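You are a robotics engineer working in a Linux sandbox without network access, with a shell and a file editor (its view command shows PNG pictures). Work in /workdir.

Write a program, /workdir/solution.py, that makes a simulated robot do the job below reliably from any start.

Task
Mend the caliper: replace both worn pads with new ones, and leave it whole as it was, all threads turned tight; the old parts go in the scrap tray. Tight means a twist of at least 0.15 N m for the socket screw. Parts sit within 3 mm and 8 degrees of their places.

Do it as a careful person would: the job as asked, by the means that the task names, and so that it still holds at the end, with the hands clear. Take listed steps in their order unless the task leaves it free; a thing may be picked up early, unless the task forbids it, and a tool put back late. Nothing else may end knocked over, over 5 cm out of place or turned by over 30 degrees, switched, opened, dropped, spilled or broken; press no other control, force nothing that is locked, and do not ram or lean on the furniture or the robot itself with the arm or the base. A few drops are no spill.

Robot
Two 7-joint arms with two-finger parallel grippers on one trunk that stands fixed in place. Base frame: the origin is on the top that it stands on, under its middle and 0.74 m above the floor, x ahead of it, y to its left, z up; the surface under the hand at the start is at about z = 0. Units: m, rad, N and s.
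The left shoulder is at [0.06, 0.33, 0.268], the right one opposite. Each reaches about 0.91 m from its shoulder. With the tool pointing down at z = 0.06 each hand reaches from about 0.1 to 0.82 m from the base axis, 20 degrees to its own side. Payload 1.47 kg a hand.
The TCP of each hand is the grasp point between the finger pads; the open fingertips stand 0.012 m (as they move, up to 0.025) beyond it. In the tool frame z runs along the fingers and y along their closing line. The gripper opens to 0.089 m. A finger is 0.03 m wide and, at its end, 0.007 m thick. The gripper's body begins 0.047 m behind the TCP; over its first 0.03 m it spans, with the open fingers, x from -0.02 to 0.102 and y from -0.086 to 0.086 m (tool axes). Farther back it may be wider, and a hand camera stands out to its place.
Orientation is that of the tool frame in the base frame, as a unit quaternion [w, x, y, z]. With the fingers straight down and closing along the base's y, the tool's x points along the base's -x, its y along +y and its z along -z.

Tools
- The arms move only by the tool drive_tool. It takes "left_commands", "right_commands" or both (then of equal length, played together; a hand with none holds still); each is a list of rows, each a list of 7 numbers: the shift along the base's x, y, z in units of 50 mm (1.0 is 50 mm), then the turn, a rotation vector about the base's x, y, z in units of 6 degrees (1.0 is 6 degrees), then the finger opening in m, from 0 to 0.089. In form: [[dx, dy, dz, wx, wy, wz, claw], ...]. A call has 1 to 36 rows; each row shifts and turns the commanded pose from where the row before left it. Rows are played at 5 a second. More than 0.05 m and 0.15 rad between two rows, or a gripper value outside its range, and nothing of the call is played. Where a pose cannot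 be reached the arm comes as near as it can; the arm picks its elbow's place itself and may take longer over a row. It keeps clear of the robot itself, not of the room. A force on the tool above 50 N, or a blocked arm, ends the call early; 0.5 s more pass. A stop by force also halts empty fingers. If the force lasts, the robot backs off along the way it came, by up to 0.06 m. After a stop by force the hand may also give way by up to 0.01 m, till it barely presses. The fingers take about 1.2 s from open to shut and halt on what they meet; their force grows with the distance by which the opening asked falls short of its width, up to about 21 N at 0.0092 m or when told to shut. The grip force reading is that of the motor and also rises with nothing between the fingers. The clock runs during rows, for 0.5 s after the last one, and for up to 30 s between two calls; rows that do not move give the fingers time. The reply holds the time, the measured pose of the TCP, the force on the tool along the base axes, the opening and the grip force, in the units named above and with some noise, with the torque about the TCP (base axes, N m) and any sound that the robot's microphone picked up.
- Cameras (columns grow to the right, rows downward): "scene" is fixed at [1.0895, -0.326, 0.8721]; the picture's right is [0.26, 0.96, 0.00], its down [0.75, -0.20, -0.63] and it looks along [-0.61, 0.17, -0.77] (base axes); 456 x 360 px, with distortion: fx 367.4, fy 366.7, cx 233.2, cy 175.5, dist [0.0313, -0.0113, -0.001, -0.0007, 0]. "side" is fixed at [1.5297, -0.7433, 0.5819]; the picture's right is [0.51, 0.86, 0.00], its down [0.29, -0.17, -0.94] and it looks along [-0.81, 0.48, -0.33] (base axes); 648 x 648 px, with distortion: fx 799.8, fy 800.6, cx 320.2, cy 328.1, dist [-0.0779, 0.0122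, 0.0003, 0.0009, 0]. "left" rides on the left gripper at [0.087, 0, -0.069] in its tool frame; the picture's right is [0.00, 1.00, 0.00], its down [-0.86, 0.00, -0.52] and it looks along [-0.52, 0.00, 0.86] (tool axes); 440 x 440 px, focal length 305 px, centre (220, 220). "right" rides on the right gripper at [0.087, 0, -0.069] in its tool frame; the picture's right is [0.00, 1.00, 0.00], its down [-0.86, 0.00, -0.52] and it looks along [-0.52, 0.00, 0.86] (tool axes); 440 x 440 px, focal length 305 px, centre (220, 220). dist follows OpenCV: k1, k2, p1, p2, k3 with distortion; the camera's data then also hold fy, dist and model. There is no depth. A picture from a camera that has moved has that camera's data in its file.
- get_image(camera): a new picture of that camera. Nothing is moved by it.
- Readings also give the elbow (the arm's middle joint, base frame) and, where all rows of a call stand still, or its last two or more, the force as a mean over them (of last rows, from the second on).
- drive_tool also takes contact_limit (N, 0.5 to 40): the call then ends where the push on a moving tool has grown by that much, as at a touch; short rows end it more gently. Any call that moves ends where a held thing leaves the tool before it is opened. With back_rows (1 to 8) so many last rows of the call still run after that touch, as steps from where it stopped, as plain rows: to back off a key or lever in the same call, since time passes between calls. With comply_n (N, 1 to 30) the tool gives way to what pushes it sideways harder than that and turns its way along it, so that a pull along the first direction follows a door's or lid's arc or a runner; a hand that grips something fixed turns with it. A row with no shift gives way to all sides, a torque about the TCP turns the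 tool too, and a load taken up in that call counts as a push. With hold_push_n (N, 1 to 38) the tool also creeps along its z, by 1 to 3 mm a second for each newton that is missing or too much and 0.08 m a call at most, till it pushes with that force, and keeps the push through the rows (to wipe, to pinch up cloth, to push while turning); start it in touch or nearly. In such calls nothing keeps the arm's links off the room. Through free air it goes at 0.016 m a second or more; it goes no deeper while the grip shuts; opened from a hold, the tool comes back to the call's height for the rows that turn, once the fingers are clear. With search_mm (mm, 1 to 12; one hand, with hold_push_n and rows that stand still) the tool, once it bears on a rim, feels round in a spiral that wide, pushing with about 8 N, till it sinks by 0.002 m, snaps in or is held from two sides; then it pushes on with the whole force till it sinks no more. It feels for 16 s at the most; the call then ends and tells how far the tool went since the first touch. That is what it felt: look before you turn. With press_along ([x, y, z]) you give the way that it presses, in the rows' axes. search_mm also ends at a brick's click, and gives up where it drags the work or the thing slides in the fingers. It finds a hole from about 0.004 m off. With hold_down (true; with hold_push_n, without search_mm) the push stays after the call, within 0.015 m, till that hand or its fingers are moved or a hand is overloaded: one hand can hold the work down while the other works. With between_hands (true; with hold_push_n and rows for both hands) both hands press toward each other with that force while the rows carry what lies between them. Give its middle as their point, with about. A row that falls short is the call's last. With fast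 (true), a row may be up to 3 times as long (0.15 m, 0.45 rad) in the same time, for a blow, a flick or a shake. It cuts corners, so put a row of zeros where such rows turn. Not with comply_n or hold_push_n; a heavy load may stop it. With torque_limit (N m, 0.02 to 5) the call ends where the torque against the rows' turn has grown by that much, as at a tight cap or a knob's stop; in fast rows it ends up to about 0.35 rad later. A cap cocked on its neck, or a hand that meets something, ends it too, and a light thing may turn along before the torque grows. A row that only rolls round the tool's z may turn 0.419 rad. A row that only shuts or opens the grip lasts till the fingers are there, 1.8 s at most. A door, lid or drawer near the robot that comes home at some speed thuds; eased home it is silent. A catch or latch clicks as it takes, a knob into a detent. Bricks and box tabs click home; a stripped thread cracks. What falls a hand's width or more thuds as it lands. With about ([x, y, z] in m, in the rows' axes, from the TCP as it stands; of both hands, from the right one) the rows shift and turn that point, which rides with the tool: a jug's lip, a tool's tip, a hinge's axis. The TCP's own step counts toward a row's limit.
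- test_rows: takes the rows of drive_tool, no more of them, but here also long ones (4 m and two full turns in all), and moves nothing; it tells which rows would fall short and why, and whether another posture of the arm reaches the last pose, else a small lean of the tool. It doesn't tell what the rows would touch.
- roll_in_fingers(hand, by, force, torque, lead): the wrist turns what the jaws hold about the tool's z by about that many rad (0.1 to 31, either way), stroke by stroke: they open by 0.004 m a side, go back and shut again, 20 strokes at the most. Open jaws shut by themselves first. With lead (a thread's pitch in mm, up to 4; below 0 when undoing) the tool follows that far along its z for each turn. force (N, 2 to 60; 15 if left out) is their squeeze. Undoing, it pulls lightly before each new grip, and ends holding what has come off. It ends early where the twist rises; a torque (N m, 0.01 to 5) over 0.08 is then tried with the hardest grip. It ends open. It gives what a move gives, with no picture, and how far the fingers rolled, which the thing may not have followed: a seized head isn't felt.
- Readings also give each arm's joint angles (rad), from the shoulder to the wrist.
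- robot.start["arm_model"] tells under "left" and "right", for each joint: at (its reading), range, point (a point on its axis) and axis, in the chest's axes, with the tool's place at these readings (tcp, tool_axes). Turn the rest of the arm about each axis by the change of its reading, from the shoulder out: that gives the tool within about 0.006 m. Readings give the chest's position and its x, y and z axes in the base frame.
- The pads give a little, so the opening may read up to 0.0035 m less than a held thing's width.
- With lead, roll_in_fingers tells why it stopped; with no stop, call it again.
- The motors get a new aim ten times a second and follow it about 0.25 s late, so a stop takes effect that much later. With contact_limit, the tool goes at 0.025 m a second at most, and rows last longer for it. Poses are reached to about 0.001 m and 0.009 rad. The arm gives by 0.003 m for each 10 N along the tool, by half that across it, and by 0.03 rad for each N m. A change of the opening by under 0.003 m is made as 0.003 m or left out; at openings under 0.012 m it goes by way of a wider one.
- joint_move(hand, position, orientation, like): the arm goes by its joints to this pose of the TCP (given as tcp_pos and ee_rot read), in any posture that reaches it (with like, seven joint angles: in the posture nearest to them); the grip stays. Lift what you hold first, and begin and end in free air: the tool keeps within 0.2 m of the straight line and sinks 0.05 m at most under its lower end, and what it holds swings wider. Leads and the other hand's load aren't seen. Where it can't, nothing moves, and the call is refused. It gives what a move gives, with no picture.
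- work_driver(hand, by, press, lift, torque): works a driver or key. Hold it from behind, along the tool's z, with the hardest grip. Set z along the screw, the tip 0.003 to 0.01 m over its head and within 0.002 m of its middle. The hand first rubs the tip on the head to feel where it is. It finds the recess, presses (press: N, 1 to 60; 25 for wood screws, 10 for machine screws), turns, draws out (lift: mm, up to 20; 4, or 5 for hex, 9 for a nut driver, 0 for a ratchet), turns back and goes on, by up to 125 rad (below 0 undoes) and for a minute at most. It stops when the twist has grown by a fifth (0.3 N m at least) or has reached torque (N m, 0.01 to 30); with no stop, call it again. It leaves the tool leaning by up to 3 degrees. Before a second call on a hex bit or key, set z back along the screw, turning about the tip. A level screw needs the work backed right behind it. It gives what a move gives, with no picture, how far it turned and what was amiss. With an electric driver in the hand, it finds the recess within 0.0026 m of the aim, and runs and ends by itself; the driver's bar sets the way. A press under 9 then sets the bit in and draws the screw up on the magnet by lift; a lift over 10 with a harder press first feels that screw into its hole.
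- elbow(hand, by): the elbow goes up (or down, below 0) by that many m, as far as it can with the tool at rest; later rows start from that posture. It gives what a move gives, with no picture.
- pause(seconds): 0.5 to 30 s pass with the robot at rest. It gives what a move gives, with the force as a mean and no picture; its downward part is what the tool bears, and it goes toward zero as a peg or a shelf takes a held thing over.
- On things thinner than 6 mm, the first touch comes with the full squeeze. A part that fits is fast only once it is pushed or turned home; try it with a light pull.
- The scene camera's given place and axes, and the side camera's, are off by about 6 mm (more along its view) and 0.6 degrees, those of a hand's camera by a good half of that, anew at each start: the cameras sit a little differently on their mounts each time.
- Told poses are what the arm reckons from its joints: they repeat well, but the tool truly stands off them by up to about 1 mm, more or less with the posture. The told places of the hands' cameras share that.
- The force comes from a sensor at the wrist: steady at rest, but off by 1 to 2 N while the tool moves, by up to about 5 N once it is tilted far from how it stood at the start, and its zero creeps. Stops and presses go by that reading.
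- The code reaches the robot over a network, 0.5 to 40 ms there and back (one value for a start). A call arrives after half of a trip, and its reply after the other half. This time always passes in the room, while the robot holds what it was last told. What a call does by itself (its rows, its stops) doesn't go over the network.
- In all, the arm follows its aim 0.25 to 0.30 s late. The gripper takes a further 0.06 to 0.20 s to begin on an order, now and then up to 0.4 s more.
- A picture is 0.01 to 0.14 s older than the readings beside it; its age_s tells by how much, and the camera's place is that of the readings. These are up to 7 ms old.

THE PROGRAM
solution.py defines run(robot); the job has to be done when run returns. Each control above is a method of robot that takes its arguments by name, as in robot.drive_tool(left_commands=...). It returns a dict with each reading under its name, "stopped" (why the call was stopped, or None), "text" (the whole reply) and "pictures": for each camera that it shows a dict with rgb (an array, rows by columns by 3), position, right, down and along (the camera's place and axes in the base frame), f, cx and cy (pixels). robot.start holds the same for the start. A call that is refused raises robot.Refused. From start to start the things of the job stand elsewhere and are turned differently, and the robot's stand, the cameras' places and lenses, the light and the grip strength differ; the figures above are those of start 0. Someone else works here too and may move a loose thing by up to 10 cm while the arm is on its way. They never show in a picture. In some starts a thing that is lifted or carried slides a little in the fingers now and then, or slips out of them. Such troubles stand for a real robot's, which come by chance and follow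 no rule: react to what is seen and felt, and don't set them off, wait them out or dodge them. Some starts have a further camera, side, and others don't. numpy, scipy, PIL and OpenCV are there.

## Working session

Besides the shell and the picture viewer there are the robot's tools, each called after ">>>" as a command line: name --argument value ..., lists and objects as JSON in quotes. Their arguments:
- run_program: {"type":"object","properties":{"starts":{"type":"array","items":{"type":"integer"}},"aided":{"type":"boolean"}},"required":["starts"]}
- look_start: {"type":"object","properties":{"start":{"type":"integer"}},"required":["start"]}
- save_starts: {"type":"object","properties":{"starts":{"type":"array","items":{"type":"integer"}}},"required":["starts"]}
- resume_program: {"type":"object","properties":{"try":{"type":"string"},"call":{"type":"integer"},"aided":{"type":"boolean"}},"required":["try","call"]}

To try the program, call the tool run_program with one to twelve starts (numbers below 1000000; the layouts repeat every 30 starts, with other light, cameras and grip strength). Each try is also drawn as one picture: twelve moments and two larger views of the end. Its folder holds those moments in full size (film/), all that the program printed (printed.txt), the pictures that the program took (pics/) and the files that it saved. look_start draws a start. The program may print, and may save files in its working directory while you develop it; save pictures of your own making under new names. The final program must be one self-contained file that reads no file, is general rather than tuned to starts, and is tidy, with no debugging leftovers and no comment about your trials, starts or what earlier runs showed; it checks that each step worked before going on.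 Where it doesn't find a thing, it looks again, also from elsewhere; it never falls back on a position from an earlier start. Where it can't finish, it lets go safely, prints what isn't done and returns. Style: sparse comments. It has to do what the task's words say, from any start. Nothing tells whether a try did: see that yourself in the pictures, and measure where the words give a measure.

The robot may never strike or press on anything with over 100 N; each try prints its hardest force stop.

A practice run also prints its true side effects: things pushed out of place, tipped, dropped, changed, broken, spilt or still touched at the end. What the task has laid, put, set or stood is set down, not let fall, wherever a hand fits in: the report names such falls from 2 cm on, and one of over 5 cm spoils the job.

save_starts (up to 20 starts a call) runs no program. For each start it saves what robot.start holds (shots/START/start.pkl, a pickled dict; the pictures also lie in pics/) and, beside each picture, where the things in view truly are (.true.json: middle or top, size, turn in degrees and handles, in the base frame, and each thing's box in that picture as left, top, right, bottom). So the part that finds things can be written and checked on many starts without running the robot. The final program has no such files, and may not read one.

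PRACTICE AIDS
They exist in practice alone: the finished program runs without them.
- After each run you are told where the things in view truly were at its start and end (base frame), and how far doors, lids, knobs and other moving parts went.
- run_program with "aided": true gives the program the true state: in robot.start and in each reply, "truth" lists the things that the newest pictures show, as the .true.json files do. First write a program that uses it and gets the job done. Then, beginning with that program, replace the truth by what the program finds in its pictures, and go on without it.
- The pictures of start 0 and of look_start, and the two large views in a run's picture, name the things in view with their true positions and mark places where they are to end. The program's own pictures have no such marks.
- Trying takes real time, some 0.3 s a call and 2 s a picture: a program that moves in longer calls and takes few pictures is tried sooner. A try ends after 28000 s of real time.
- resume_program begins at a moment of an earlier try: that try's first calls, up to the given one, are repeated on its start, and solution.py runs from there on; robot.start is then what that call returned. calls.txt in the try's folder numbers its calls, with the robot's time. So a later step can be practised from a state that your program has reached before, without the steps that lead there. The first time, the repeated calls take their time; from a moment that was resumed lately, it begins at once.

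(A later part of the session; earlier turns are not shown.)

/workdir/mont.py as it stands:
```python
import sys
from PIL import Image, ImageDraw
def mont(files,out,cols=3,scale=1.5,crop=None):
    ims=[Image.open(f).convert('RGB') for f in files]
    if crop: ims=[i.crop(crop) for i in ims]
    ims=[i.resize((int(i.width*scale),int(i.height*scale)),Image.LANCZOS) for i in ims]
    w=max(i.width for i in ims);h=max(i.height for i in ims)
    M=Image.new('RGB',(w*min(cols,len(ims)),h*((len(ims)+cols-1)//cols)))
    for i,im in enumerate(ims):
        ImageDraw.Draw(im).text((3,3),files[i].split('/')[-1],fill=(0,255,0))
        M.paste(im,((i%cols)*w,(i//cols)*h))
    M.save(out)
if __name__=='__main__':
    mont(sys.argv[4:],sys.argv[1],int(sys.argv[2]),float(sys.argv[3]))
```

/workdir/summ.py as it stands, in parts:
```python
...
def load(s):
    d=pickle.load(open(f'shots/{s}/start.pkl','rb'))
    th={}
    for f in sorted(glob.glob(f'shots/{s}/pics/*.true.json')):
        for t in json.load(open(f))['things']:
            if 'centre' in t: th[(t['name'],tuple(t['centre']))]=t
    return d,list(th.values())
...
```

View /workdir/v/a.png

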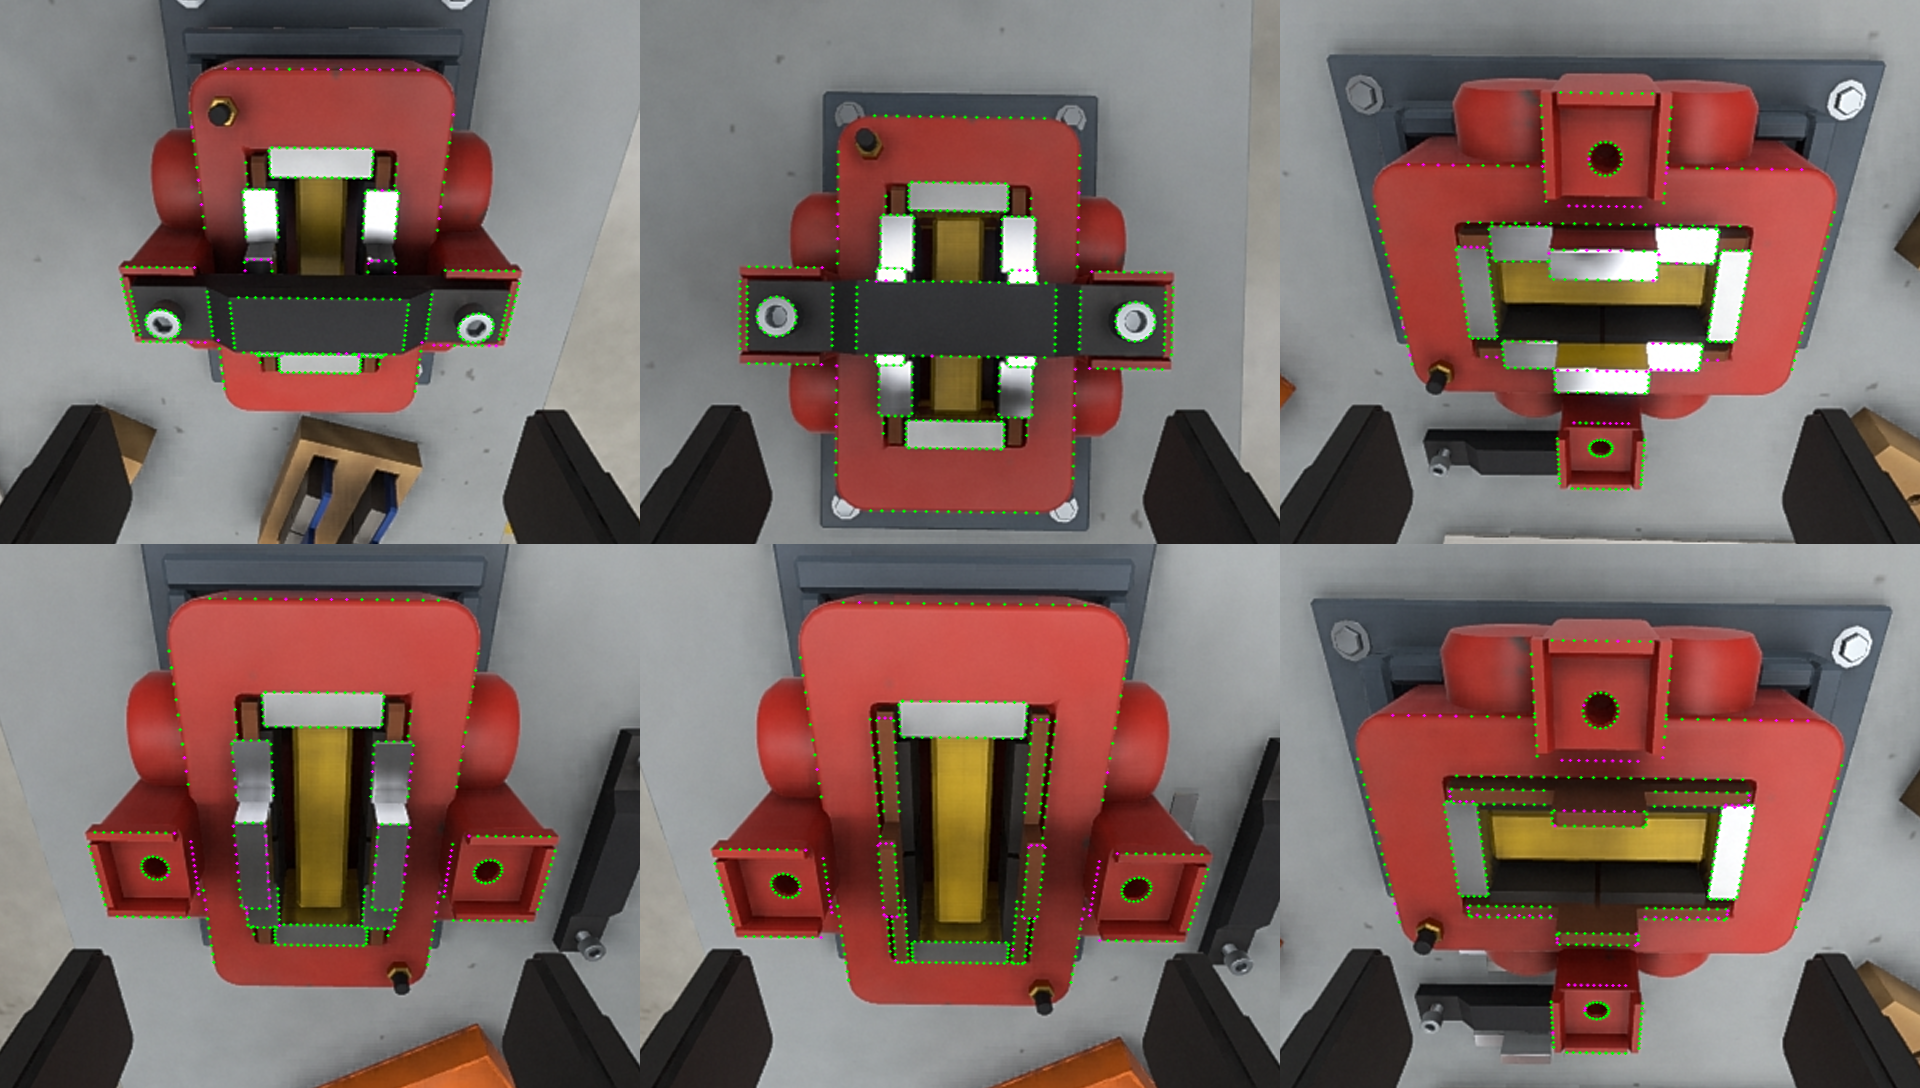

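```bash
cd /workdir; ls; cat src/10_head.py; cat geo.py; cat g1.py; cat dev.py; cat summ.py
```

```text
P0.pkl
base0.py
base1.py
dev.py
g1.py
geo.py
mont.py
pics
runs
shots
solution.py
src
start0
summ.py
v
"""Replaces both brake pads of a caliper: screws, bar, springs and pads out, then all back in."""
import itertools

import cv2
import numpy as np
from scipy.spatial.transform import Rotation

X, Y, Z = np.eye(3)
MM = 0.001
rad = np.radians
norm = np.linalg.norm


# ---------------------------------------------------------------- poses

def turn(vector):
    return cv2.Rodrigues(np.asarray(vector, float))[0]


def turn_of(R):
    return Rotation.from_matrix(R[:3, :3]).as_rotvec()


def pose(p=(0, 0, 0), R=None):
    T = np.eye(4)
    T[:3, 3] = p
    if R is not None:
        T[:3, :3] = R
    return T


def spin(vector):
    return pose(R=turn(vector))


def flat(x, y, yaw, z=0.0):
    return pose((x, y, z), turn(Z * yaw))


def inv(T):
    return pose(-T[:3, :3].T @ T[:3, 3], T[:3, :3].T)


def at(T, points):
    return np.asarray(points, float) @ T[:3, :3].T + T[:3, 3]


def yaw_of(T):
    return np.arctan2(T[1, 0], T[0, 0])


def wrap(angle):
    return (angle + np.pi) % (2 * np.pi) - np.pi


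def nudged(T, twist):
    """T shifted by twist[:3] and turned by twist[3:] about its own origin, in the outer axes."""
    return pose(T[:3, 3] + twist[:3], turn(twist[3:]) @ T[:3, :3])


def gap_between(A, B):
    return np.r_[B[:3, 3] - A[:3, 3], turn_of(B[:3, :3] @ A[:3, :3].T)]


DOWN = np.diag([-1.0, 1.0, -1.0, 1.0])


def box(x0, x1, y0, y1, z0, z1):
    """A box from its bounds in mm, as (pose of its middle, half sizes)."""
    lo, hi = np.array([x0, y0, z0]) * MM, np.array([x1, y1, z1]) * MM
    return pose((lo + hi) / 2), np.abs(hi - lo) / 2


def placed(T, boxes):
    return [(T @ B, half) for B, half in boxes]


def box_distance(points, boxes):
    """Signed distance from each point to the nearest box."""
    best = np.full(len(points), 1.0)
    for B, half in boxes:
        d = np.abs((points - B[:3, 3]) @ B[:3, :3]) - half
        best = np.minimum(best, norm(np.maximum(d, 0), axis=1) + np.minimum(d.max(1), 0))
    return best


def hidden(eye, points, boxes, slack=0.6 * MM):
    """Which points lie behind one of the boxes, seen from eye."""
    out = np.zeros(len(points), bool)
    for B, half in boxes:
        o = (eye - B[:3, 3]) @ B[:3, :3]
        d = (points - eye) @ B[:3, :3] + 1e-12
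        h = np.maximum(half - slack, 0.1 * MM)
        a, b = (-h - o) / d, (h - o) / d
        near, far = np.minimum(a, b).max(1), np.maximum(a, b).min(1)
        out |= (near < far) & (near < 1) & (far > 0)
    return out

exec(open('src/10_head.py').read())
from dev import *
from scipy.ndimage import map_coordinates
from scipy.optimize import least_squares
def camT(d):
    R=np.c_[d['right'],d['down'],d['along']]; u,_,vt=np.linalg.svd(R); return pose(d['position'],u@vt)
def proj(C,P):
    q=at(inv(C),P); return q[:,:2]/q[:,2:]*304.6+219.5
def feat(rgb):
    return cv2.GaussianBlur(np.sqrt(rgb.astype(np.float32)/255+0.02),(0,0),0.7)
def seg(a,b,n=None,m=1.2):
    a,b=np.array(a,float),np.array(b,float); L=norm(b-a); n=n or 10
    t=np.linspace(m/L,1-m/L,n)[:,None]; return np.c_[a+(b-a)*t,np.tile((b-a)/L,(n,1))]
def circ(c,r,n=20):
    t=np.arange(n)*2*np.pi/n; return np.c_[c[0]+r*np.cos(t),c[1]+r*np.sin(t),np.full(n,c[2]),-np.sin(t),np.cos(t),0*t]
def measure(F,uv,nrm,r):
    s=np.arange(-r-1,r+1.01,0.25)
    g=uv[:,None]+nrm[:,None]*s[None,:,None]
    v=cv2.remap(F,g[...,0].astype(np.float32),g[...,1].astype(np.float32),cv2.INTER_CUBIC)
    e=norm(v[:,4:]-v[:,:-4],axis=2); s=s[2:-2]
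    pk=(e[:,1:-1]>=e[:,:-2])&(e[:,1:-1]>e[:,2:])
    k=(pk*np.minimum(e[:,1:-1],0.12)*np.exp(-0.5*(s[1:-1]/r*1.3)**2)).argmax(1)+1; i=np.arange(len(uv))
    off=0.25*0.5*(e[i,k-1]-e[i,k+1])/np.minimum(e[i,k-1]-2*e[i,k]+e[i,k+1],-1e-9)
    ok=pk[i,k-1]&(e[i,k]>0.015)
    return s[k]+np.clip(off,-.25,.25),ok*np.minimum(e[i,k]/0.06,1)
def solve(views,model,P0,sig,radii=(6,5,4,3,3,2,2,1.5,1.5),out=None,crop=None,cols=3,show=None,s=1.5):
    """views: list of (picdict,tag). model(P,tag)->(T, edges mm, boxes)"""
    names=[k for k in P0 if sig.get(k,sig['*'])>0]; P=dict(P0)
    S=np.array([sig.get(k,sig['*']) for k in names])
    Fs=[feat(d['rgb']) for d,_ in views]
    def pr(P,i,full=False):
        d,tag=views[i]
        C=camT(d)@nudged(np.eye(4),np.array([P['c%d'%k] for k in range(6)])*MM)
        C=nudged(C,np.array([P.get('v%d_%d'%(i,k),0) for k in range(6)])*MM)
        T,E,B=model(P,tag); W=at(T,E[:,:3]*MM); uv=proj(C,W)
        if not full: return uv
        t=proj(C,W+E[:,3:]@T[:3,:3].T*1e-4)-uv; t/=norm(t,axis=1)[:,None]+1e-12
        vis=~hidden(C[:3,3],W,placed(T,B))&(uv>3).all(1)&(uv<436).all(1)
        vis&=~((uv[:,1]>245)&(cv2.blur(d['rgb'].max(2),(5,5))[np.clip(uv[:,1],0,439).astype(int),np.clip(uv[:,0],0,439).astype(int)]<38))
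        return uv,np.c_[-t[:,1],t[:,0]],vis
    for r in radii:
        A=[];b=[];ims=[]
        for i in range(len(views)):
            uv,n,vis=pr(P,i,True); o,w=measure(Fs[i],uv,n,r); w=w*vis/(1+(o/(0.35*r))**2)
            J=np.zeros((len(uv),len(names)))
            for j,k in enumerate(names):
                if k[0]=='v' and '_' in k and k[1].isdigit() and not k.startswith('v%d_'%i): continue
                J[:,j]=((pr({**P,k:P[k]+0.01},i)-uv)*n).sum(1)/0.01
            A.append(J*np.sqrt(w)[:,None]);b.append(o*np.sqrt(w))
            if r==radii[-1] and (show is None or i in show): ims.append(overlay(views[i][0]['rgb'],uv[vis],((np.abs(o)<0.6)&(w>0))[vis],s=s,crop=crop))
        A=np.vstack(A);b=np.concatenate(b)
        H=A.T@A/0.25+np.diag(1/S**2); dx=np.linalg.solve(H,A.T@b/0.25-np.array([P[k]-P0[k] for k in names])/S**2)
        for k,v in zip(names,dx): P[k]+=v
    sd=np.sqrt(np.diag(np.linalg.inv(H)))
    print(' '.join('%s=%.2f(%.2f)'%(k,P[k],e) for k,e in zip(names,sd) if not (k[0]=='v' and k[1].isdigit())))
    if out: sheet(ims,out,cols)
    return P
from geo import *
def rect(x0,x1,y0,y1,z,n=(10,10),m=1.2):
    return [seg((x0,y0,z),(x1,y0,z),n[0],m),seg((x0,y1,z),(x1,y1,z),n[0],m),seg((x0,y0,z),(x0,y1,z),n[1],m),seg((x1,y0,z),(x1,y1,z),n[1],m)]
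def model(P,tag):
    g=type('g',(),P); E=[];B=[box(-82,82,-50,-32,30,85),box(-82,82,32,50,30,85),box(56,82,-50,50,30,85),box(-82,-56,-50,50,30,85)]
    for s in (1,-1):
        E+=rect(s*g.su0,s*g.su1,-g.sv,g.sv,g.sz,(5,14))
        E+=[seg((s*g.bu,-36,g.bz),(s*g.bu,36,g.bz),16),seg((-68,s*g.bv,g.bz),(-20,s*g.bv,g.bz)),seg((68,s*g.bv,g.bz),(20,s*g.bv,g.bz))]
        E+=[seg((-50,s*g.wv,g.wz),(50,s*g.wv,g.wz),24)]
        for t in (1,-1): E+=[seg((t*g.tu,s*46,g.tz),(t*g.tu,s*74,g.tz))]
        E+=[seg((-13,s*g.tv,g.tz),(13,s*g.tv,g.tz))]
        B+=[box(-15,15,s*45,s*74,60,108)]
        if 'bar' in tag:
            E+=[circ((0,s*58,g.hz),g.hr),seg((s*g.rw,-30,g.rz),(s*g.rw,30,g.rz),20),seg((-11,s*g.r1,g.rz),(11,s*g.r1,g.rz)),seg((-11,s*g.r0,g.fz),(11,s*g.r0,g.fz)),seg((-11,s*g.r2,g.fz),(11,s*g.r2,g.fz))]
            B+=[box(-12,12,-71,71,109,120),box(-12,12,-33,33,109,129)]
        else:
            E+=[circ((0,s*58,g.oz),g.orr),seg((-12,s*g.ti,g.oz),(12,s*g.ti,g.oz))]
        if 'spr' in tag:
            B+=[box(-40,40,s*17.5,s*30.5,89,91),box(-17,17,s*19,s*29,90,108)]
            v=P['spv%d'%s]
            E+=rect(-g.cu,g.cu,s*(v-g.cv),s*(v+g.cv),g.cz,(10,4))
            for t in (1,-1): E+=rect(t*19,t*g.wu,s*(v-g.gv),s*(v+g.gv),g.gz,(7,5))[:2]+[seg((t*g.wu,s*(v-g.gv),g.gz),(t*g.wu,s*(v+g.gv),g.gz),5)]
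        if 'pad' in tag:
            v=P['pv%d'%s]; B+=[box(-52,52,s*23,s*27,38,90),box(-15,15,s*23,s*27,38,106)]
            E+=rect(-g.tabu,g.tabu,s*(v-g.pt),s*(v+g.pt),g.tabz,(10,3),.8)
            for t in (1,-1): E+=rect(t*18,t*g.pu,s*(v-g.pt),s*(v+g.pt),g.pz,(10,3),.8)[:2]+[seg((t*g.pu,s*(v-g.pt),g.pz),(t*g.pu,s*(v+g.pt),g.pz),3,.8)]
    return flat(0.5657+g.x*MM,-0.1414+g.y*MM,rad(135)+g.a*MM),np.vstack(E),B
P0=dict(x=0,y=0,a=0,su0=44.3,su1=55,sv=20.7,sz=87,bu=82,bv=50,bz=85,wv=31,wz=86,tu=17,tv=76,tz=115,ti=44,hz=128,hr=6.5,rw=12,rz=129,r0=42,r1=32.5,r2=71,fz=120,oz=109,orr=4.4,
 cu=17,cv=5.2,cz=108,wu=40,gv=6.5,gz=91,tabu=14,tabz=106,pt=2.5,pu=50,pz=90,**{'spv1':24,'spv-1':24,'pv1':25,'pv-1':25},**{'c%d'%k:0 for k in range(6)})
V=[(loadpic('runs/003_start0/pics/%03d_right.png'%k),'bar spr') for k in (2,4,7,9,14,16)]
V+=[(loadpic('runs/010_start0/pics/%03d_right.png'%k),t) for k,t in ((113,'spr'),(115,'spr'),(147,'pad'),(150,'pad'))]
cams={'c%d'%k:5 for k in range(6)}
P=solve(V,model,P0,{'*':0,'x':2,'y':2,'a':5,**cams},radii=(9,8,7,6,5,4,3))
for i in range(len(V)):
    for k in range(6): P['v%d_%d'%(i,k)]=0
sig={'*':1.5,'x':2,'y':2,'a':5,'hz':0.2,'oz':.3,**cams,**{'v%d_%d'%(i,k):(0.4 if k<3 else 1) for i in range(len(V)) for k in range(6)}}
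P=solve(V,model,P,sig,radii=(4,3,3,2,2,2,1.5,1.5),out='v/a.png',show=(1,2,6,7,8,9),crop=(20,20,420,360),s=1.6)
for i in range(len(V)): print(np.round([P['v%d_%d'%(i,k)] for k in range(6)],2))
pickle.dump(P,open('P0.pkl','wb'))
import json,glob,pickle,numpy as np,cv2
from PIL import Image
def loadpic(f):
    d=json.load(open(f[:-4]+'.json'))
    d={k:(np.array(v) if isinstance(v,list) else v) for k,v in d.items()}
    d['rgb']=np.array(Image.open(f).convert('RGB')); return d
def sheet(ims,out,cols=3):
    h=max(i.shape[0] for i in ims);w=max(i.shape[1] for i in ims)
    M=np.zeros((h*((len(ims)+cols-1)//cols),w*min(cols,len(ims)),3),np.uint8)
    for k,i in enumerate(ims): M[(k//cols)*h:(k//cols)*h+i.shape[0],(k%cols)*w:(k%cols)*w+i.shape[1]]=i
    Image.fromarray(M).save(out)
def overlay(rgb,uv,ok=None,s=2,crop=None,label=''):
    im=cv2.resize(rgb,None,fx=s,fy=s,interpolation=cv2.INTER_CUBIC)
    for i,p in enumerate(uv):
        if np.all(np.abs(p)<2000):
            cv2.circle(im,(int(round(((p[0]+.5)*s-.5)*8)),int(round(((p[1]+.5)*s-.5)*8))),8,(0,255,0) if ok is None or ok[i] else (255,0,255),-1,cv2.LINE_AA,3)
    if crop is not None:
        x0,y0,x1,y1=[int(c*s) for c in crop]; im=im[max(y0,0):y1,max(x0,0):x1].copy()
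    cv2.putText(im,label,(3,14),0,0.5,(0,255,255),1)
    return im
import json,pickle,glob,sys
import numpy as np
def load(s):
    d=pickle.load(open(f'shots/{s}/start.pkl','rb'))
    th={}
    for f in sorted(glob.glob(f'shots/{s}/pics/*.true.json')):
        for t in json.load(open(f))['things']:
            if 'centre' in t: th[(t['name'],tuple(t['centre']))]=t
    return d,list(th.values())
if __name__=='__main__':
  for s in range(30):
    d,th=load(s)
    def g(n):
        return ' '.join('(%.2f,%.2f,%d)'%(t['centre'][0],t['centre'][1],t['yaw']) for t in th if t['name']==n) or '-'
    print(s,'side' in d['pictures'],'L',np.round(d['left_tcp_pos'],2),'R',np.round(d['right_tcp_pos'],2),'bar',g('retaining bar'),'key',g('hex key'),'kh',g('key holder'),'pads',g('new brake pad'),'tray',g('scrap tray'),'leaf',g('leaflet'), set(t['name'] for t in th)-{'retaining bar','hex key','key holder','new brake pad','scrap tray','leaflet','pad spring','worn pad','socket screw','brake caliper','pad holder'} or '')
```

```bash
cd /workdir; cat base1.py; ls runs; ls shots/0/pics; cat shots/0/pics/*scene.true.json | head -c 5000
```

```text
import numpy as np, cv2, time, pickle, re
from scipy.spatial.transform import Rotation as Rot
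D=np.radians
def quat_R(q): return Rot.from_quat([q[1],q[2],q[3],q[0]]).as_matrix()
def R_quat(R):
    q=Rot.from_matrix(R).as_quat(); return [float(x) for x in (q[3],q[0],q[1],q[2])]
def down_R(yaw, tilt=0.0):
    R=Rot.from_euler('z',yaw).as_matrix()@np.diag([-1.,1,-1])
    return R@Rot.from_euler('y',tilt).as_matrix()
def short(rep,side='right'):
    return ' | '.join(l.replace(side+'_','') for l in rep['text'].split('\n') if not l.startswith(('left_' if side=='right' else 'right_','chest')))
def tr(rep,names):
    for t in rep.get('truth',[]):
        if t['name'] in names: print('    T',t['name'],t.get('centre'),t['yaw'],t.get('tilt'),t.get('foot_top_z'))
class Arm:
    def __init__(s,robot,side,st):
        s.r=robot; s.side=side; s.upd(st); s.claw=0.089 if s.w>0.08 else (0.0 if st[side+'_finger_force']>8 else s.w)
        s.cp,s.cR=s.p.copy(),s.R.copy()
    def upd(s,rep):
        s.last=rep; g=lambda k: np.array(rep[s.side+'_'+k])
        s.p=g('tcp_pos'); s.R=quat_R(g('ee_rot')); s.q=g('joint angles'); s.w=float(g('opening'))
        s.F=np.array(rep.get(s.side+'_mean force',rep.get('mean force',g('wrist_force')))); s.M=g('moment')
        return rep
    def say(s,tag=''):
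        e=(s.p-s.cp)*1000; w=Rot.from_matrix(s.R@s.cR.T).as_rotvec()*1000
        extra=[l for l in s.last['text'].split('\n') if not l.startswith(('left_','right_','chest','t:','right joints','left joints'))]
        print(tag,'t',s.last['t'],'p',s.p,'e',np.round(e,1),np.round(w),'F',s.F,'M',s.M,'w',s.w,'q',np.round(s.q,2),extra or '')
    def rows(s,p,R,step=0.045,astep=0.14):
        d=np.array(p)-s.cp; w=Rot.from_matrix(R@s.cR.T).as_rotvec()
        n=int(max(1,np.ceil(np.linalg.norm(d)/step),np.ceil(np.linalg.norm(w)/astep)))
        return [list(d/n/0.05)+list(w/n/np.radians(6))+[s.claw]]*n
    def drive(s,rows,**k):
        rows=[[float(x) for x in r] for r in rows]
        rep=s.upd(s.r.drive_tool(**{s.side+'_commands':rows},**k))
        for r in rows:
            s.cp=s.cp+np.array(r[:3])*0.05; s.cR=Rot.from_rotvec(np.array(r[3:6])*D(6)).as_matrix()@s.cR
        s.claw=rows[-1][6]
        if rep['stopped']: s.cp=s.p.copy()
        return rep
    def go(s,p,R=None,step=0.045,hold=1,**k):
        R=s.cR if R is None else R
        rows=s.rows(p,R,step)
        for i in range(0,len(rows),33):
            rep=s.drive(rows[i:i+33]+[[0]*6+[s.claw]]*hold,**k)
            if rep['stopped']: break
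        return rep
    def grip(s,w): return s.drive([[0]*6+[w]]*2)
    def pic(s):
        r=s.r.get_image(camera=s.side); s.truth=r
        return r['pictures'][s.side]
    def roll(s,ang,dz=0,step=0.4):
        n=int(np.ceil(abs(ang)/step))
        return [[0,0,dz/n/0.05,0,0,ang/n/D(6),s.claw]]*n
C0=np.array([0.5657,-0.1414,0]); U=np.array([-0.70711,0.70711,0]); V=np.array([0.70711,0.70711,0]); Z=np.array([0,0,1.])
def jm(a,p,yaw,R=None,like=None):
    R=down_R(D(yaw)) if R is None else R
    like=list(a.q) if like is None else like
    a.upd(a.r.joint_move(hand=a.side,position=[float(x) for x in p],orientation=R_quat(R),like=[float(x) for x in like]))
    a.cp=np.array(p,float); a.cR=R
def T(a,name):
    return [(t['centre'],t['yaw'],t['tilt']) for t in a.last.get('truth',[]) if t['name']==name and 'centre' in t]
def look(a,Tg,yaw,dist,tilt):
    R=down_R(D(yaw),D(tilt))
    al=R@np.array([-0.52,0,0.856]); cam=np.array(Tg)-al*dist
    a.go(cam-R@np.array([0.087,0,-0.069]),R); return a.pic()
TIP=0.0253
003_start0
004_start0
005_start0
006_start0
007_start0
007_start3
008_start0
009_start0
010_start0
000_left.json
000_left.png
000_left.true.json
000_right.json
000_right.png
000_right.true.json
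000_scene.json
000_scene.png
000_scene.true.json
000_side.json
000_side.png
000_side.true.json
{"time_s": 0.0, "things": [{"name": "new brake pad", "centre": [0.762, -0.29, 0.04], "size": [0.104, 0.016, 0.068], "yaw": 118.0, "tilt": 4, "foot_top_z": [0.005, 0.074], "box": [195, 280, 232, 319]}, {"name": "pad spring", "centre": [0.583, -0.124, 0.099], "size": [0.08, 0.013, 0.018], "yaw": 135.0, "tilt": 1, "foot_top_z": [0.09, 0.108], "box": [248, 195, 266, 219]}, {"name": "new brake pad", "centre": [0.719, -0.313, 0.04], "size": [0.104, 0.016, 0.068], "yaw": 118.0, "tilt": 4, "foot_top_z": [0.005, 0.074], "box": [181, 266, 217, 303]}, {"name": "pad spring", "centre": [0.549, -0.158, 0.099], "size": [0.08, 0.013, 0.018], "yaw": 135.0, "tilt": 1, "foot_top_z": [0.09, 0.108], "box": [232, 188, 250, 211]}, {"name": "retaining bar", "centre": [0.566, -0.141, 0.119], "size": [0.024, 0.142, 0.02], "yaw": 135.0, "tilt": 0, "foot_top_z": [0.109, 0.129], "box": [223, 182, 276, 213]}, {"name": "socket screw", "centre": [0.607, -0.1, 0.114], "size": [0.013, 0.013, 0.028], "yaw": 135.0, "tilt": 0, "foot_top_z": [0.1, 0.128], "box": [267, 201, 273, 207]}, {"name": "socket screw", "centre": [0.525, -0.182, 0.114], "size": [0.013, 0.013, 0.028], "yaw": 135.0, "tilt": 0, "foot_top_z": [0.1, 0.128], "box": [227, 184, 232, 190]}, {"name": "worn pad", "centre": [0.582, -0.125, 0.072], "size": [0.104, 0.01, 0.068], "yaw": 135.0, "tilt": 1, "foot_top_z": [0.038, 0.106], "box": [247, 193, 267, 223]}, {"name": "worn pad", "centre": [0.55, -0.157, 0.072], "size": [0.104, 0.01, 0.068], "yaw": -45.0, "tilt": 1, "foot_top_z": [0.038, 0.106], "box": [230, 186, 251, 215]}, {"name": "scrap tray", "top": [0.272, 0.018, 0.004], "size": [0.158, 0.158], "yaw": 169.0}, {"name": "leaflet", "centre": [0.364,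 -0.46, 0.133], "size": [0.42, 0.193, 0.265], "yaw": 134.0, "tilt": 0, "foot_top_z": [0.0, 0.265], "box": [12, 73, 193, 261]}, {"name": "brake caliper", "centre": [0.566, -0.141, 0.072], "size": [0.164, 0.152, 0.084], "yaw": 135.0, "tilt": 0, "foot_top_z": [0.03, 0.115], "box": [216, 177, 281, 245]}, {"name": "hex key", "centre": [0.599, -0.461, 0.054], "size": [0.07, 0.018, 0.095], "yaw": -167.0, "tilt": 0, "foot_top_z": [0.006, 0.101], "box": [117, 230, 133, 258]}, {"name": "scrap tray", "centre": [0.272, 0.018, 0.015], "size": [0.17, 0.17, 0.03], "yaw": 169.0, "tilt": 0, "foot_top_z": [0.0, 0.03], "box": [240, 114, 299, 159]}, {"name": "key holder", "centre": [0.591, -0.427, 0.018], "size": [0.132, 0.05, 0.036], "yaw": 103.0, "tilt": 0, "foot_top_z": [0.0, 0.036], "box": [115, 230, 173, 274]}]}
```

```bash
cd /workdir; python3 summ.py; python3 - <<'E'
import pickle,numpy as np
d=pickle.load(open('shots/0/start.pkl','rb'))
print(d.keys()); print(d['arm_model'])
for k,v in d['pictures'].items(): print(k,{a:b for a,b in v.items() if a!='rgb'})
E
python3 mont.py v/m.png 3 1.3 shots/{0,1,2,3,14,6}/pics/000_scene.png
```

```text
0 True L [0.32 0.04 0.4 ] R [ 0.37 -0.28  0.32] bar (0.57,-0.14,135) key (0.60,-0.46,-167) kh (0.59,-0.43,103) pads (0.76,-0.29,118) (0.72,-0.31,118) tray (0.27,0.02,169) leaf (0.36,-0.46,134) 
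1 True L [ 0.39 -0.06  0.32] R [ 0.07 -0.73  0.35] bar (0.28,-0.42,-45) key (0.18,-0.07,65) kh (0.21,-0.09,-25) pads (0.14,-0.23,-45) (0.18,-0.20,-45) tray - leaf (0.46,-0.27,-44) 
2 True L [0.07 0.73 0.38] R [0.32 0.04 0.39] bar (0.28,0.42,-135) key - kh - pads (0.41,0.65,-164) (0.42,0.60,-164) tray (0.15,0.07,-144) leaf (0.53,0.10,-141) 
3 True L [0.32 0.02 0.4 ] R [ 0.39 -0.35  0.37] bar (0.57,-0.14,135) key - kh - pads (0.75,-0.33,145) (0.72,-0.37,145) tray (0.27,-0.06,137) leaf (0.38,-0.49,143) 
4 True L [0.36 0.3  0.33] R [0.52 0.02 0.29] bar (0.49,0.21,45) key (0.16,0.16,138) kh (0.18,0.19,48) pads (0.33,-0.02,78) (0.29,-0.01,78) tray - leaf (0.30,0.54,26) 
5 True L [0.46 0.01 0.38] R [ 0.45 -0.45  0.38] bar (0.57,-0.14,135) key (0.75,-0.52,-128) kh - pads (0.72,-0.30,147) (0.69,-0.34,147) tray (0.25,0.08,106) leaf (0.39,-0.48,146) 
6 True L [0.46 0.02 0.33] R [ 0.36 -0.29  0.33] bar (0.57,-0.14,135) key (0.62,-0.41,-121) kh (0.59,-0.39,149) pads (0.79,-0.27,112) (0.74,-0.29,112) tray (0.25,0.00,139) leaf (0.36,-0.48,124) 
7 True L [0.4  0.47 0.35] R [ 0.46 -0.01  0.37] bar (0.49,0.21,45) key - kh - pads (0.34,-0.01,66) (0.30,0.01,66) tray (0.62,0.47,74) leaf (0.31,0.56,59) 
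8 True L [0.32 0.03 0.37] R [ 0.37 -0.28  0.33] bar (0.57,-0.14,135) key (0.64,-0.44,-123) kh (0.61,-0.42,147) pads (0.81,-0.33,167) (0.80,-0.38,167) tray (0.34,-0.03,170) leaf (0.39,-0.46,141) 
9 True L [0.46 0.01 0.32] R [ 0.32 -0.23  0.39] bar (0.57,-0.14,135) key - kh - pads (0.71,-0.30,144) (0.69,-0.34,144) tray (0.33,0.04,142) leaf (0.36,-0.44,143) 
10 True L [0.51 0.02 0.33] R [ 0.32 -0.23  0.38] bar (0.57,-0.14,135) key - kh - pads (0.80,-0.30,147) (0.78,-0.34,147) tray (0.25,0.06,128) leaf (0.36,-0.47,147) 
11 True L [0.39 0.05 0.33] R [ 0.38 -0.26  0.36] bar (0.57,-0.14,135) key (0.70,-0.41,-105) kh - pads (0.79,-0.25,135) (0.76,-0.29,135) tray (0.25,0.05,102) leaf (0.36,-0.46,126) 
12 True L [0.46 0.02 0.32] R [ 0.4  -0.48  0.35] bar (0.49,-0.21,135) key (0.61,-0.53,-165) kh (0.60,-0.49,105) pads (0.77,-0.41,118) (0.73,-0.44,118) tray (0.17,-0.05,138) leaf (0.35,-0.50,135) 
13 True L [0.07 0.73 0.32] R [0.39 0.07 0.32] bar (0.28,0.42,-135) key - kh - pads (0.46,0.58,-105) (0.51,0.57,-105) tray (0.16,0.12,-143) leaf (0.59,0.19,-127) 
14 True L [0.46 0.   0.37] R [ 0.35 -0.31  0.39] bar (0.70,-0.20,90) key (0.58,-0.51,-166) kh - pads (0.75,-0.47,83) (0.70,-0.47,83) tray (0.67,0.07,83) leaf (0.42,-0.20,90) 
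15 True L [0.47 0.36 0.32] R [ 0.38 -0.08  0.3 ] bar (0.57,0.14,45) key (0.26,0.06,156) kh (0.27,0.09,66) pads (0.47,-0.07,39) (0.44,-0.03,39) tray (0.78,0.37,22) leaf (0.41,0.44,27) 
16 True L [0.34 0.31 0.39] R [ 0.46 -0.02  0.35] bar (0.49,0.21,45) key (0.19,0.17,171) kh (0.19,0.21,81) pads (0.28,-0.01,42) (0.24,0.02,42) tray - leaf (0.30,0.53,40) 
17 True L [0.34 0.31 0.39] R [ 0.46 -0.03  0.37] bar (0.49,0.21,45) key (0.15,0.09,136) kh - pads (0.26,-0.02,32) (0.23,0.02,32) tray - leaf (0.31,0.54,60) 
18 True L [ 0.32 -0.04  0.38] R [ 0.38 -0.5   0.38] bar (0.49,-0.21,135) key (0.71,-0.56,-113) kh - pads (0.78,-0.37,122) (0.74,-0.39,122) tray (0.23,-0.07,164) leaf (0.30,-0.54,121) 
19 True L [0.39 0.04 0.3 ] R [ 0.45 -0.39  0.3 ] bar (0.57,-0.14,135) key (0.59,-0.47,-133) kh (0.57,-0.45,137) pads (0.77,-0.36,155) (0.75,-0.41,155) tray (0.31,0.03,113) leaf (0.34,-0.47,137) 
20 True L [0.3  0.25 0.39] R [ 0.38 -0.08  0.32] bar (0.57,0.14,45) key (0.28,0.04,109) kh (0.31,0.05,19) pads (0.46,-0.08,47) (0.42,-0.05,47) tray - leaf (0.34,0.47,38) 
21 True L [0.07 0.73 0.29] R [0.46 0.01 0.3 ] bar (0.28,0.42,-135) key - kh - pads (0.47,0.68,-137) (0.51,0.64,-137) tray (0.15,0.10,-143) leaf (0.59,0.19,-131) 
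22 True L [ 0.32 -0.03  0.38] R [ 0.07 -0.73  0.38] bar (0.28,-0.42,-45) key (0.14,-0.04,74) kh (0.17,-0.05,-16) pads (0.06,-0.18,-38) (0.09,-0.14,-38) tray - leaf (0.53,-0.12,-35) 
23 True L [0.32 0.03 0.4 ] R [ 0.34 -0.31  0.36] bar (0.57,-0.14,135) key (0.65,-0.45,-136) kh - pads (0.73,-0.35,121) (0.69,-0.37,121) tray (0.30,-0.03,141) leaf (0.35,-0.43,131) 
24 True L [0.31 0.45 0.4 ] R [0.39 0.03 0.39] bar (0.28,0.42,-135) key - kh - pads (0.40,0.65,-105) (0.44,0.64,-105) tray - leaf (0.52,0.13,-144) 
25 True L [ 0.46 -0.    0.38] R [ 0.42 -0.44  0.32] bar (0.49,-0.14,135) key (0.63,-0.50,-161) kh (0.62,-0.46,109) pads (0.80,-0.31,112) (0.75,-0.33,112) tray (0.27,0.02,109) leaf (0.34,-0.45,133) 
26 True L [0.37 0.53 0.33] R [0.38 0.07 0.32] bar (0.28,0.42,-135) key (0.67,0.57,-40) kh (0.65,0.54,-130) pads (0.50,0.64,-129) (0.54,0.61,-129) tray (0.20,0.12,-139) leaf (0.59,0.22,-149) 
27 True L [0.39 0.04 0.33] R [ 0.34 -0.31  0.34] bar (0.49,-0.14,135) key (0.60,-0.42,-128) kh (0.57,-0.40,142) pads (0.77,-0.31,161) (0.76,-0.35,161) tray (0.23,0.01,131) leaf (0.33,-0.46,129) 
28 True L [0.07 0.73 0.37] R [0.46 0.02 0.33] bar (0.28,0.42,-135) key - kh - pads (0.44,0.62,-146) (0.47,0.58,-146) tray - leaf (0.51,0.12,-146) 
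29 True L [ 0.39 -0.01  0.38] R [ 0.36 -0.29  0.39] bar (0.70,-0.20,90) key (0.47,-0.54,177) kh (0.47,-0.51,87) pads (0.70,-0.55,53) (0.66,-0.52,53) tray - leaf (0.42,-0.19,86) 
dict_keys(['stopped', 'text', 't', 'left_tcp_pos', 'left_ee_rot', 'left_wrist_force', 'left_moment', 'left_opening', 'left_finger_force', 'left_joint angles', 'left_elbow', 'right_tcp_pos', 'right_ee_rot', 'right_wrist_force', 'right_moment', 'right_opening', 'right_finger_force', 'right_joint angles', 'right_elbow', 'chest position', 'chest axes', 'pictures', 'arm_model'])
{'left': {'at': [0.73409, -0.28431, 0.08622, 1.8415, 0.02409, 1.58354, -2.3246], 'range': [[-3.05433, 3.05433], [-2.02458, 2.05949], [-3.05433, 3.05433], [-0.05236, 3.15905], [-3.05433, 3.05433], [-1.65806, 3.10669], [-3.05433, 3.05433]], 'point': [[0.06, 0.33, 0.0], [0.06, 0.33, 0.0], [-0.001, 0.385, 0.2813], [0.0332, 0.3481, 0.2959], [0.2655, 0.0977, 0.3777], [0.2655, 0.0977, 0.3777], [0.3175, 0.0423, 0.2807]], 'axis': [[0.0, 0.0, -1.0], [0.6699, 0.7425, 0.0], [0.2082, -0.1879, -0.9599], [0.7288, 0.6843, 0.0242], [-0.6842, 0.7292, -0.0126], [0.7292, 0.6843, 0.0], [0.0001, -0.0001, 1.0]], 'slides': [False, False, False, False, False, False, False], 'tcp': [0.3175, 0.0424, 0.1309], 'tool_axes': [[-1.0, 0.0001, 0.0001], [0.0001, 1.0, 0.0001], [-0.0001, 0.0001, -1.0]]}, 'right': {'at': [1.06622, -0.76463, -0.61854, 2.26701, -0.41312, 1.54025, -2.53579], 'range': [[-3.05433, 3.05433], [-2.02458, 2.05949], [-3.05433, 3.05433], [-0.05236, 3.15905], [-3.05433, 3.05433], [-1.65806, 3.10669], [-3.05433, 3.05433]], 'point': [[0.06, -0.33, 0.0], [0.06, -0.33, 0.0], [-0.038, -0.5076, 0.2115], [0.0035, -0.4952, 0.2411], [0.3046, -0.3249, 0.3017], [0.3046, -0.3249, 0.3017], [0.3671, -0.2817, 0.2048]], 'axis': [[0.0, 0.0, 1.0], [-0.8754, 0.4834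, 0.0], [-0.3346, -0.606, 0.7217], [-0.511, 0.7601, 0.4014], [0.8221, 0.5685, -0.0301], [-0.5688, 0.8225, 0.0001], [0.0003, 0.0003, -1.0]], 'slides': [False, False, False, False, False, False, False], 'tcp': [0.3671, -0.2816, 0.055], 'tool_axes': [[-1.0, 0.0008, -0.0003], [0.0008, 1.0, 0.0003], [0.0003, 0.0003, -1.0]]}}
scene {'position': array([ 1.0895, -0.326 ,  0.8721]), 'right': array([0.2642, 0.9645, 0.    ]), 'down': array([ 0.7458, -0.2043, -0.6341]), 'along': array([-0.6116,  0.1675, -0.7733]), 'f': 367.4, 'cx': 233.2, 'cy': 175.5, 'fy': 366.7, 'dist': array([ 0.0313, -0.0113, -0.001 , -0.0007,  0.    ]), 'model': 'radial', 'age_s': 0.024}
right {'position': array([ 0.2792, -0.2819,  0.3917]), 'right': array([ 4.e-04,  1.e+00, -3.e-04]), 'down': array([ 8.551e-01, -2.000e-04,  5.186e-01]), 'along': array([ 5.186e-01, -4.000e-04, -8.551e-01]), 'f': 304.6, 'cx': 220.0, 'cy': 220.0, 'age_s': 0.05}
left {'position': array([0.2294, 0.0429, 0.4679]), 'right': array([-5.e-04,  1.e+00, -5.e-04]), 'down': array([8.553e-01, 7.000e-04, 5.182e-01]), 'along': array([ 5.182e-01, -2.000e-04, -8.553e-01]), 'f': 304.6, 'cx': 220.0, 'cy': 220.0, 'age_s': 0.025}
side {'position': array([ 1.5297, -0.7433,  0.5819]), 'right': array([0.5063, 0.8624, 0.    ]), 'down': array([ 0.2861, -0.168 , -0.9433]), 'along': array([-0.8135,  0.4776, -0.3318]), 'f': 799.8, 'cx': 320.2, 'cy': 328.1, 'fy': 800.6, 'dist': array([-0.0779,  0.0122,  0.0003,  0.0009,  0.    ]), 'model': 'radial', 'age_s': 0.036}
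```

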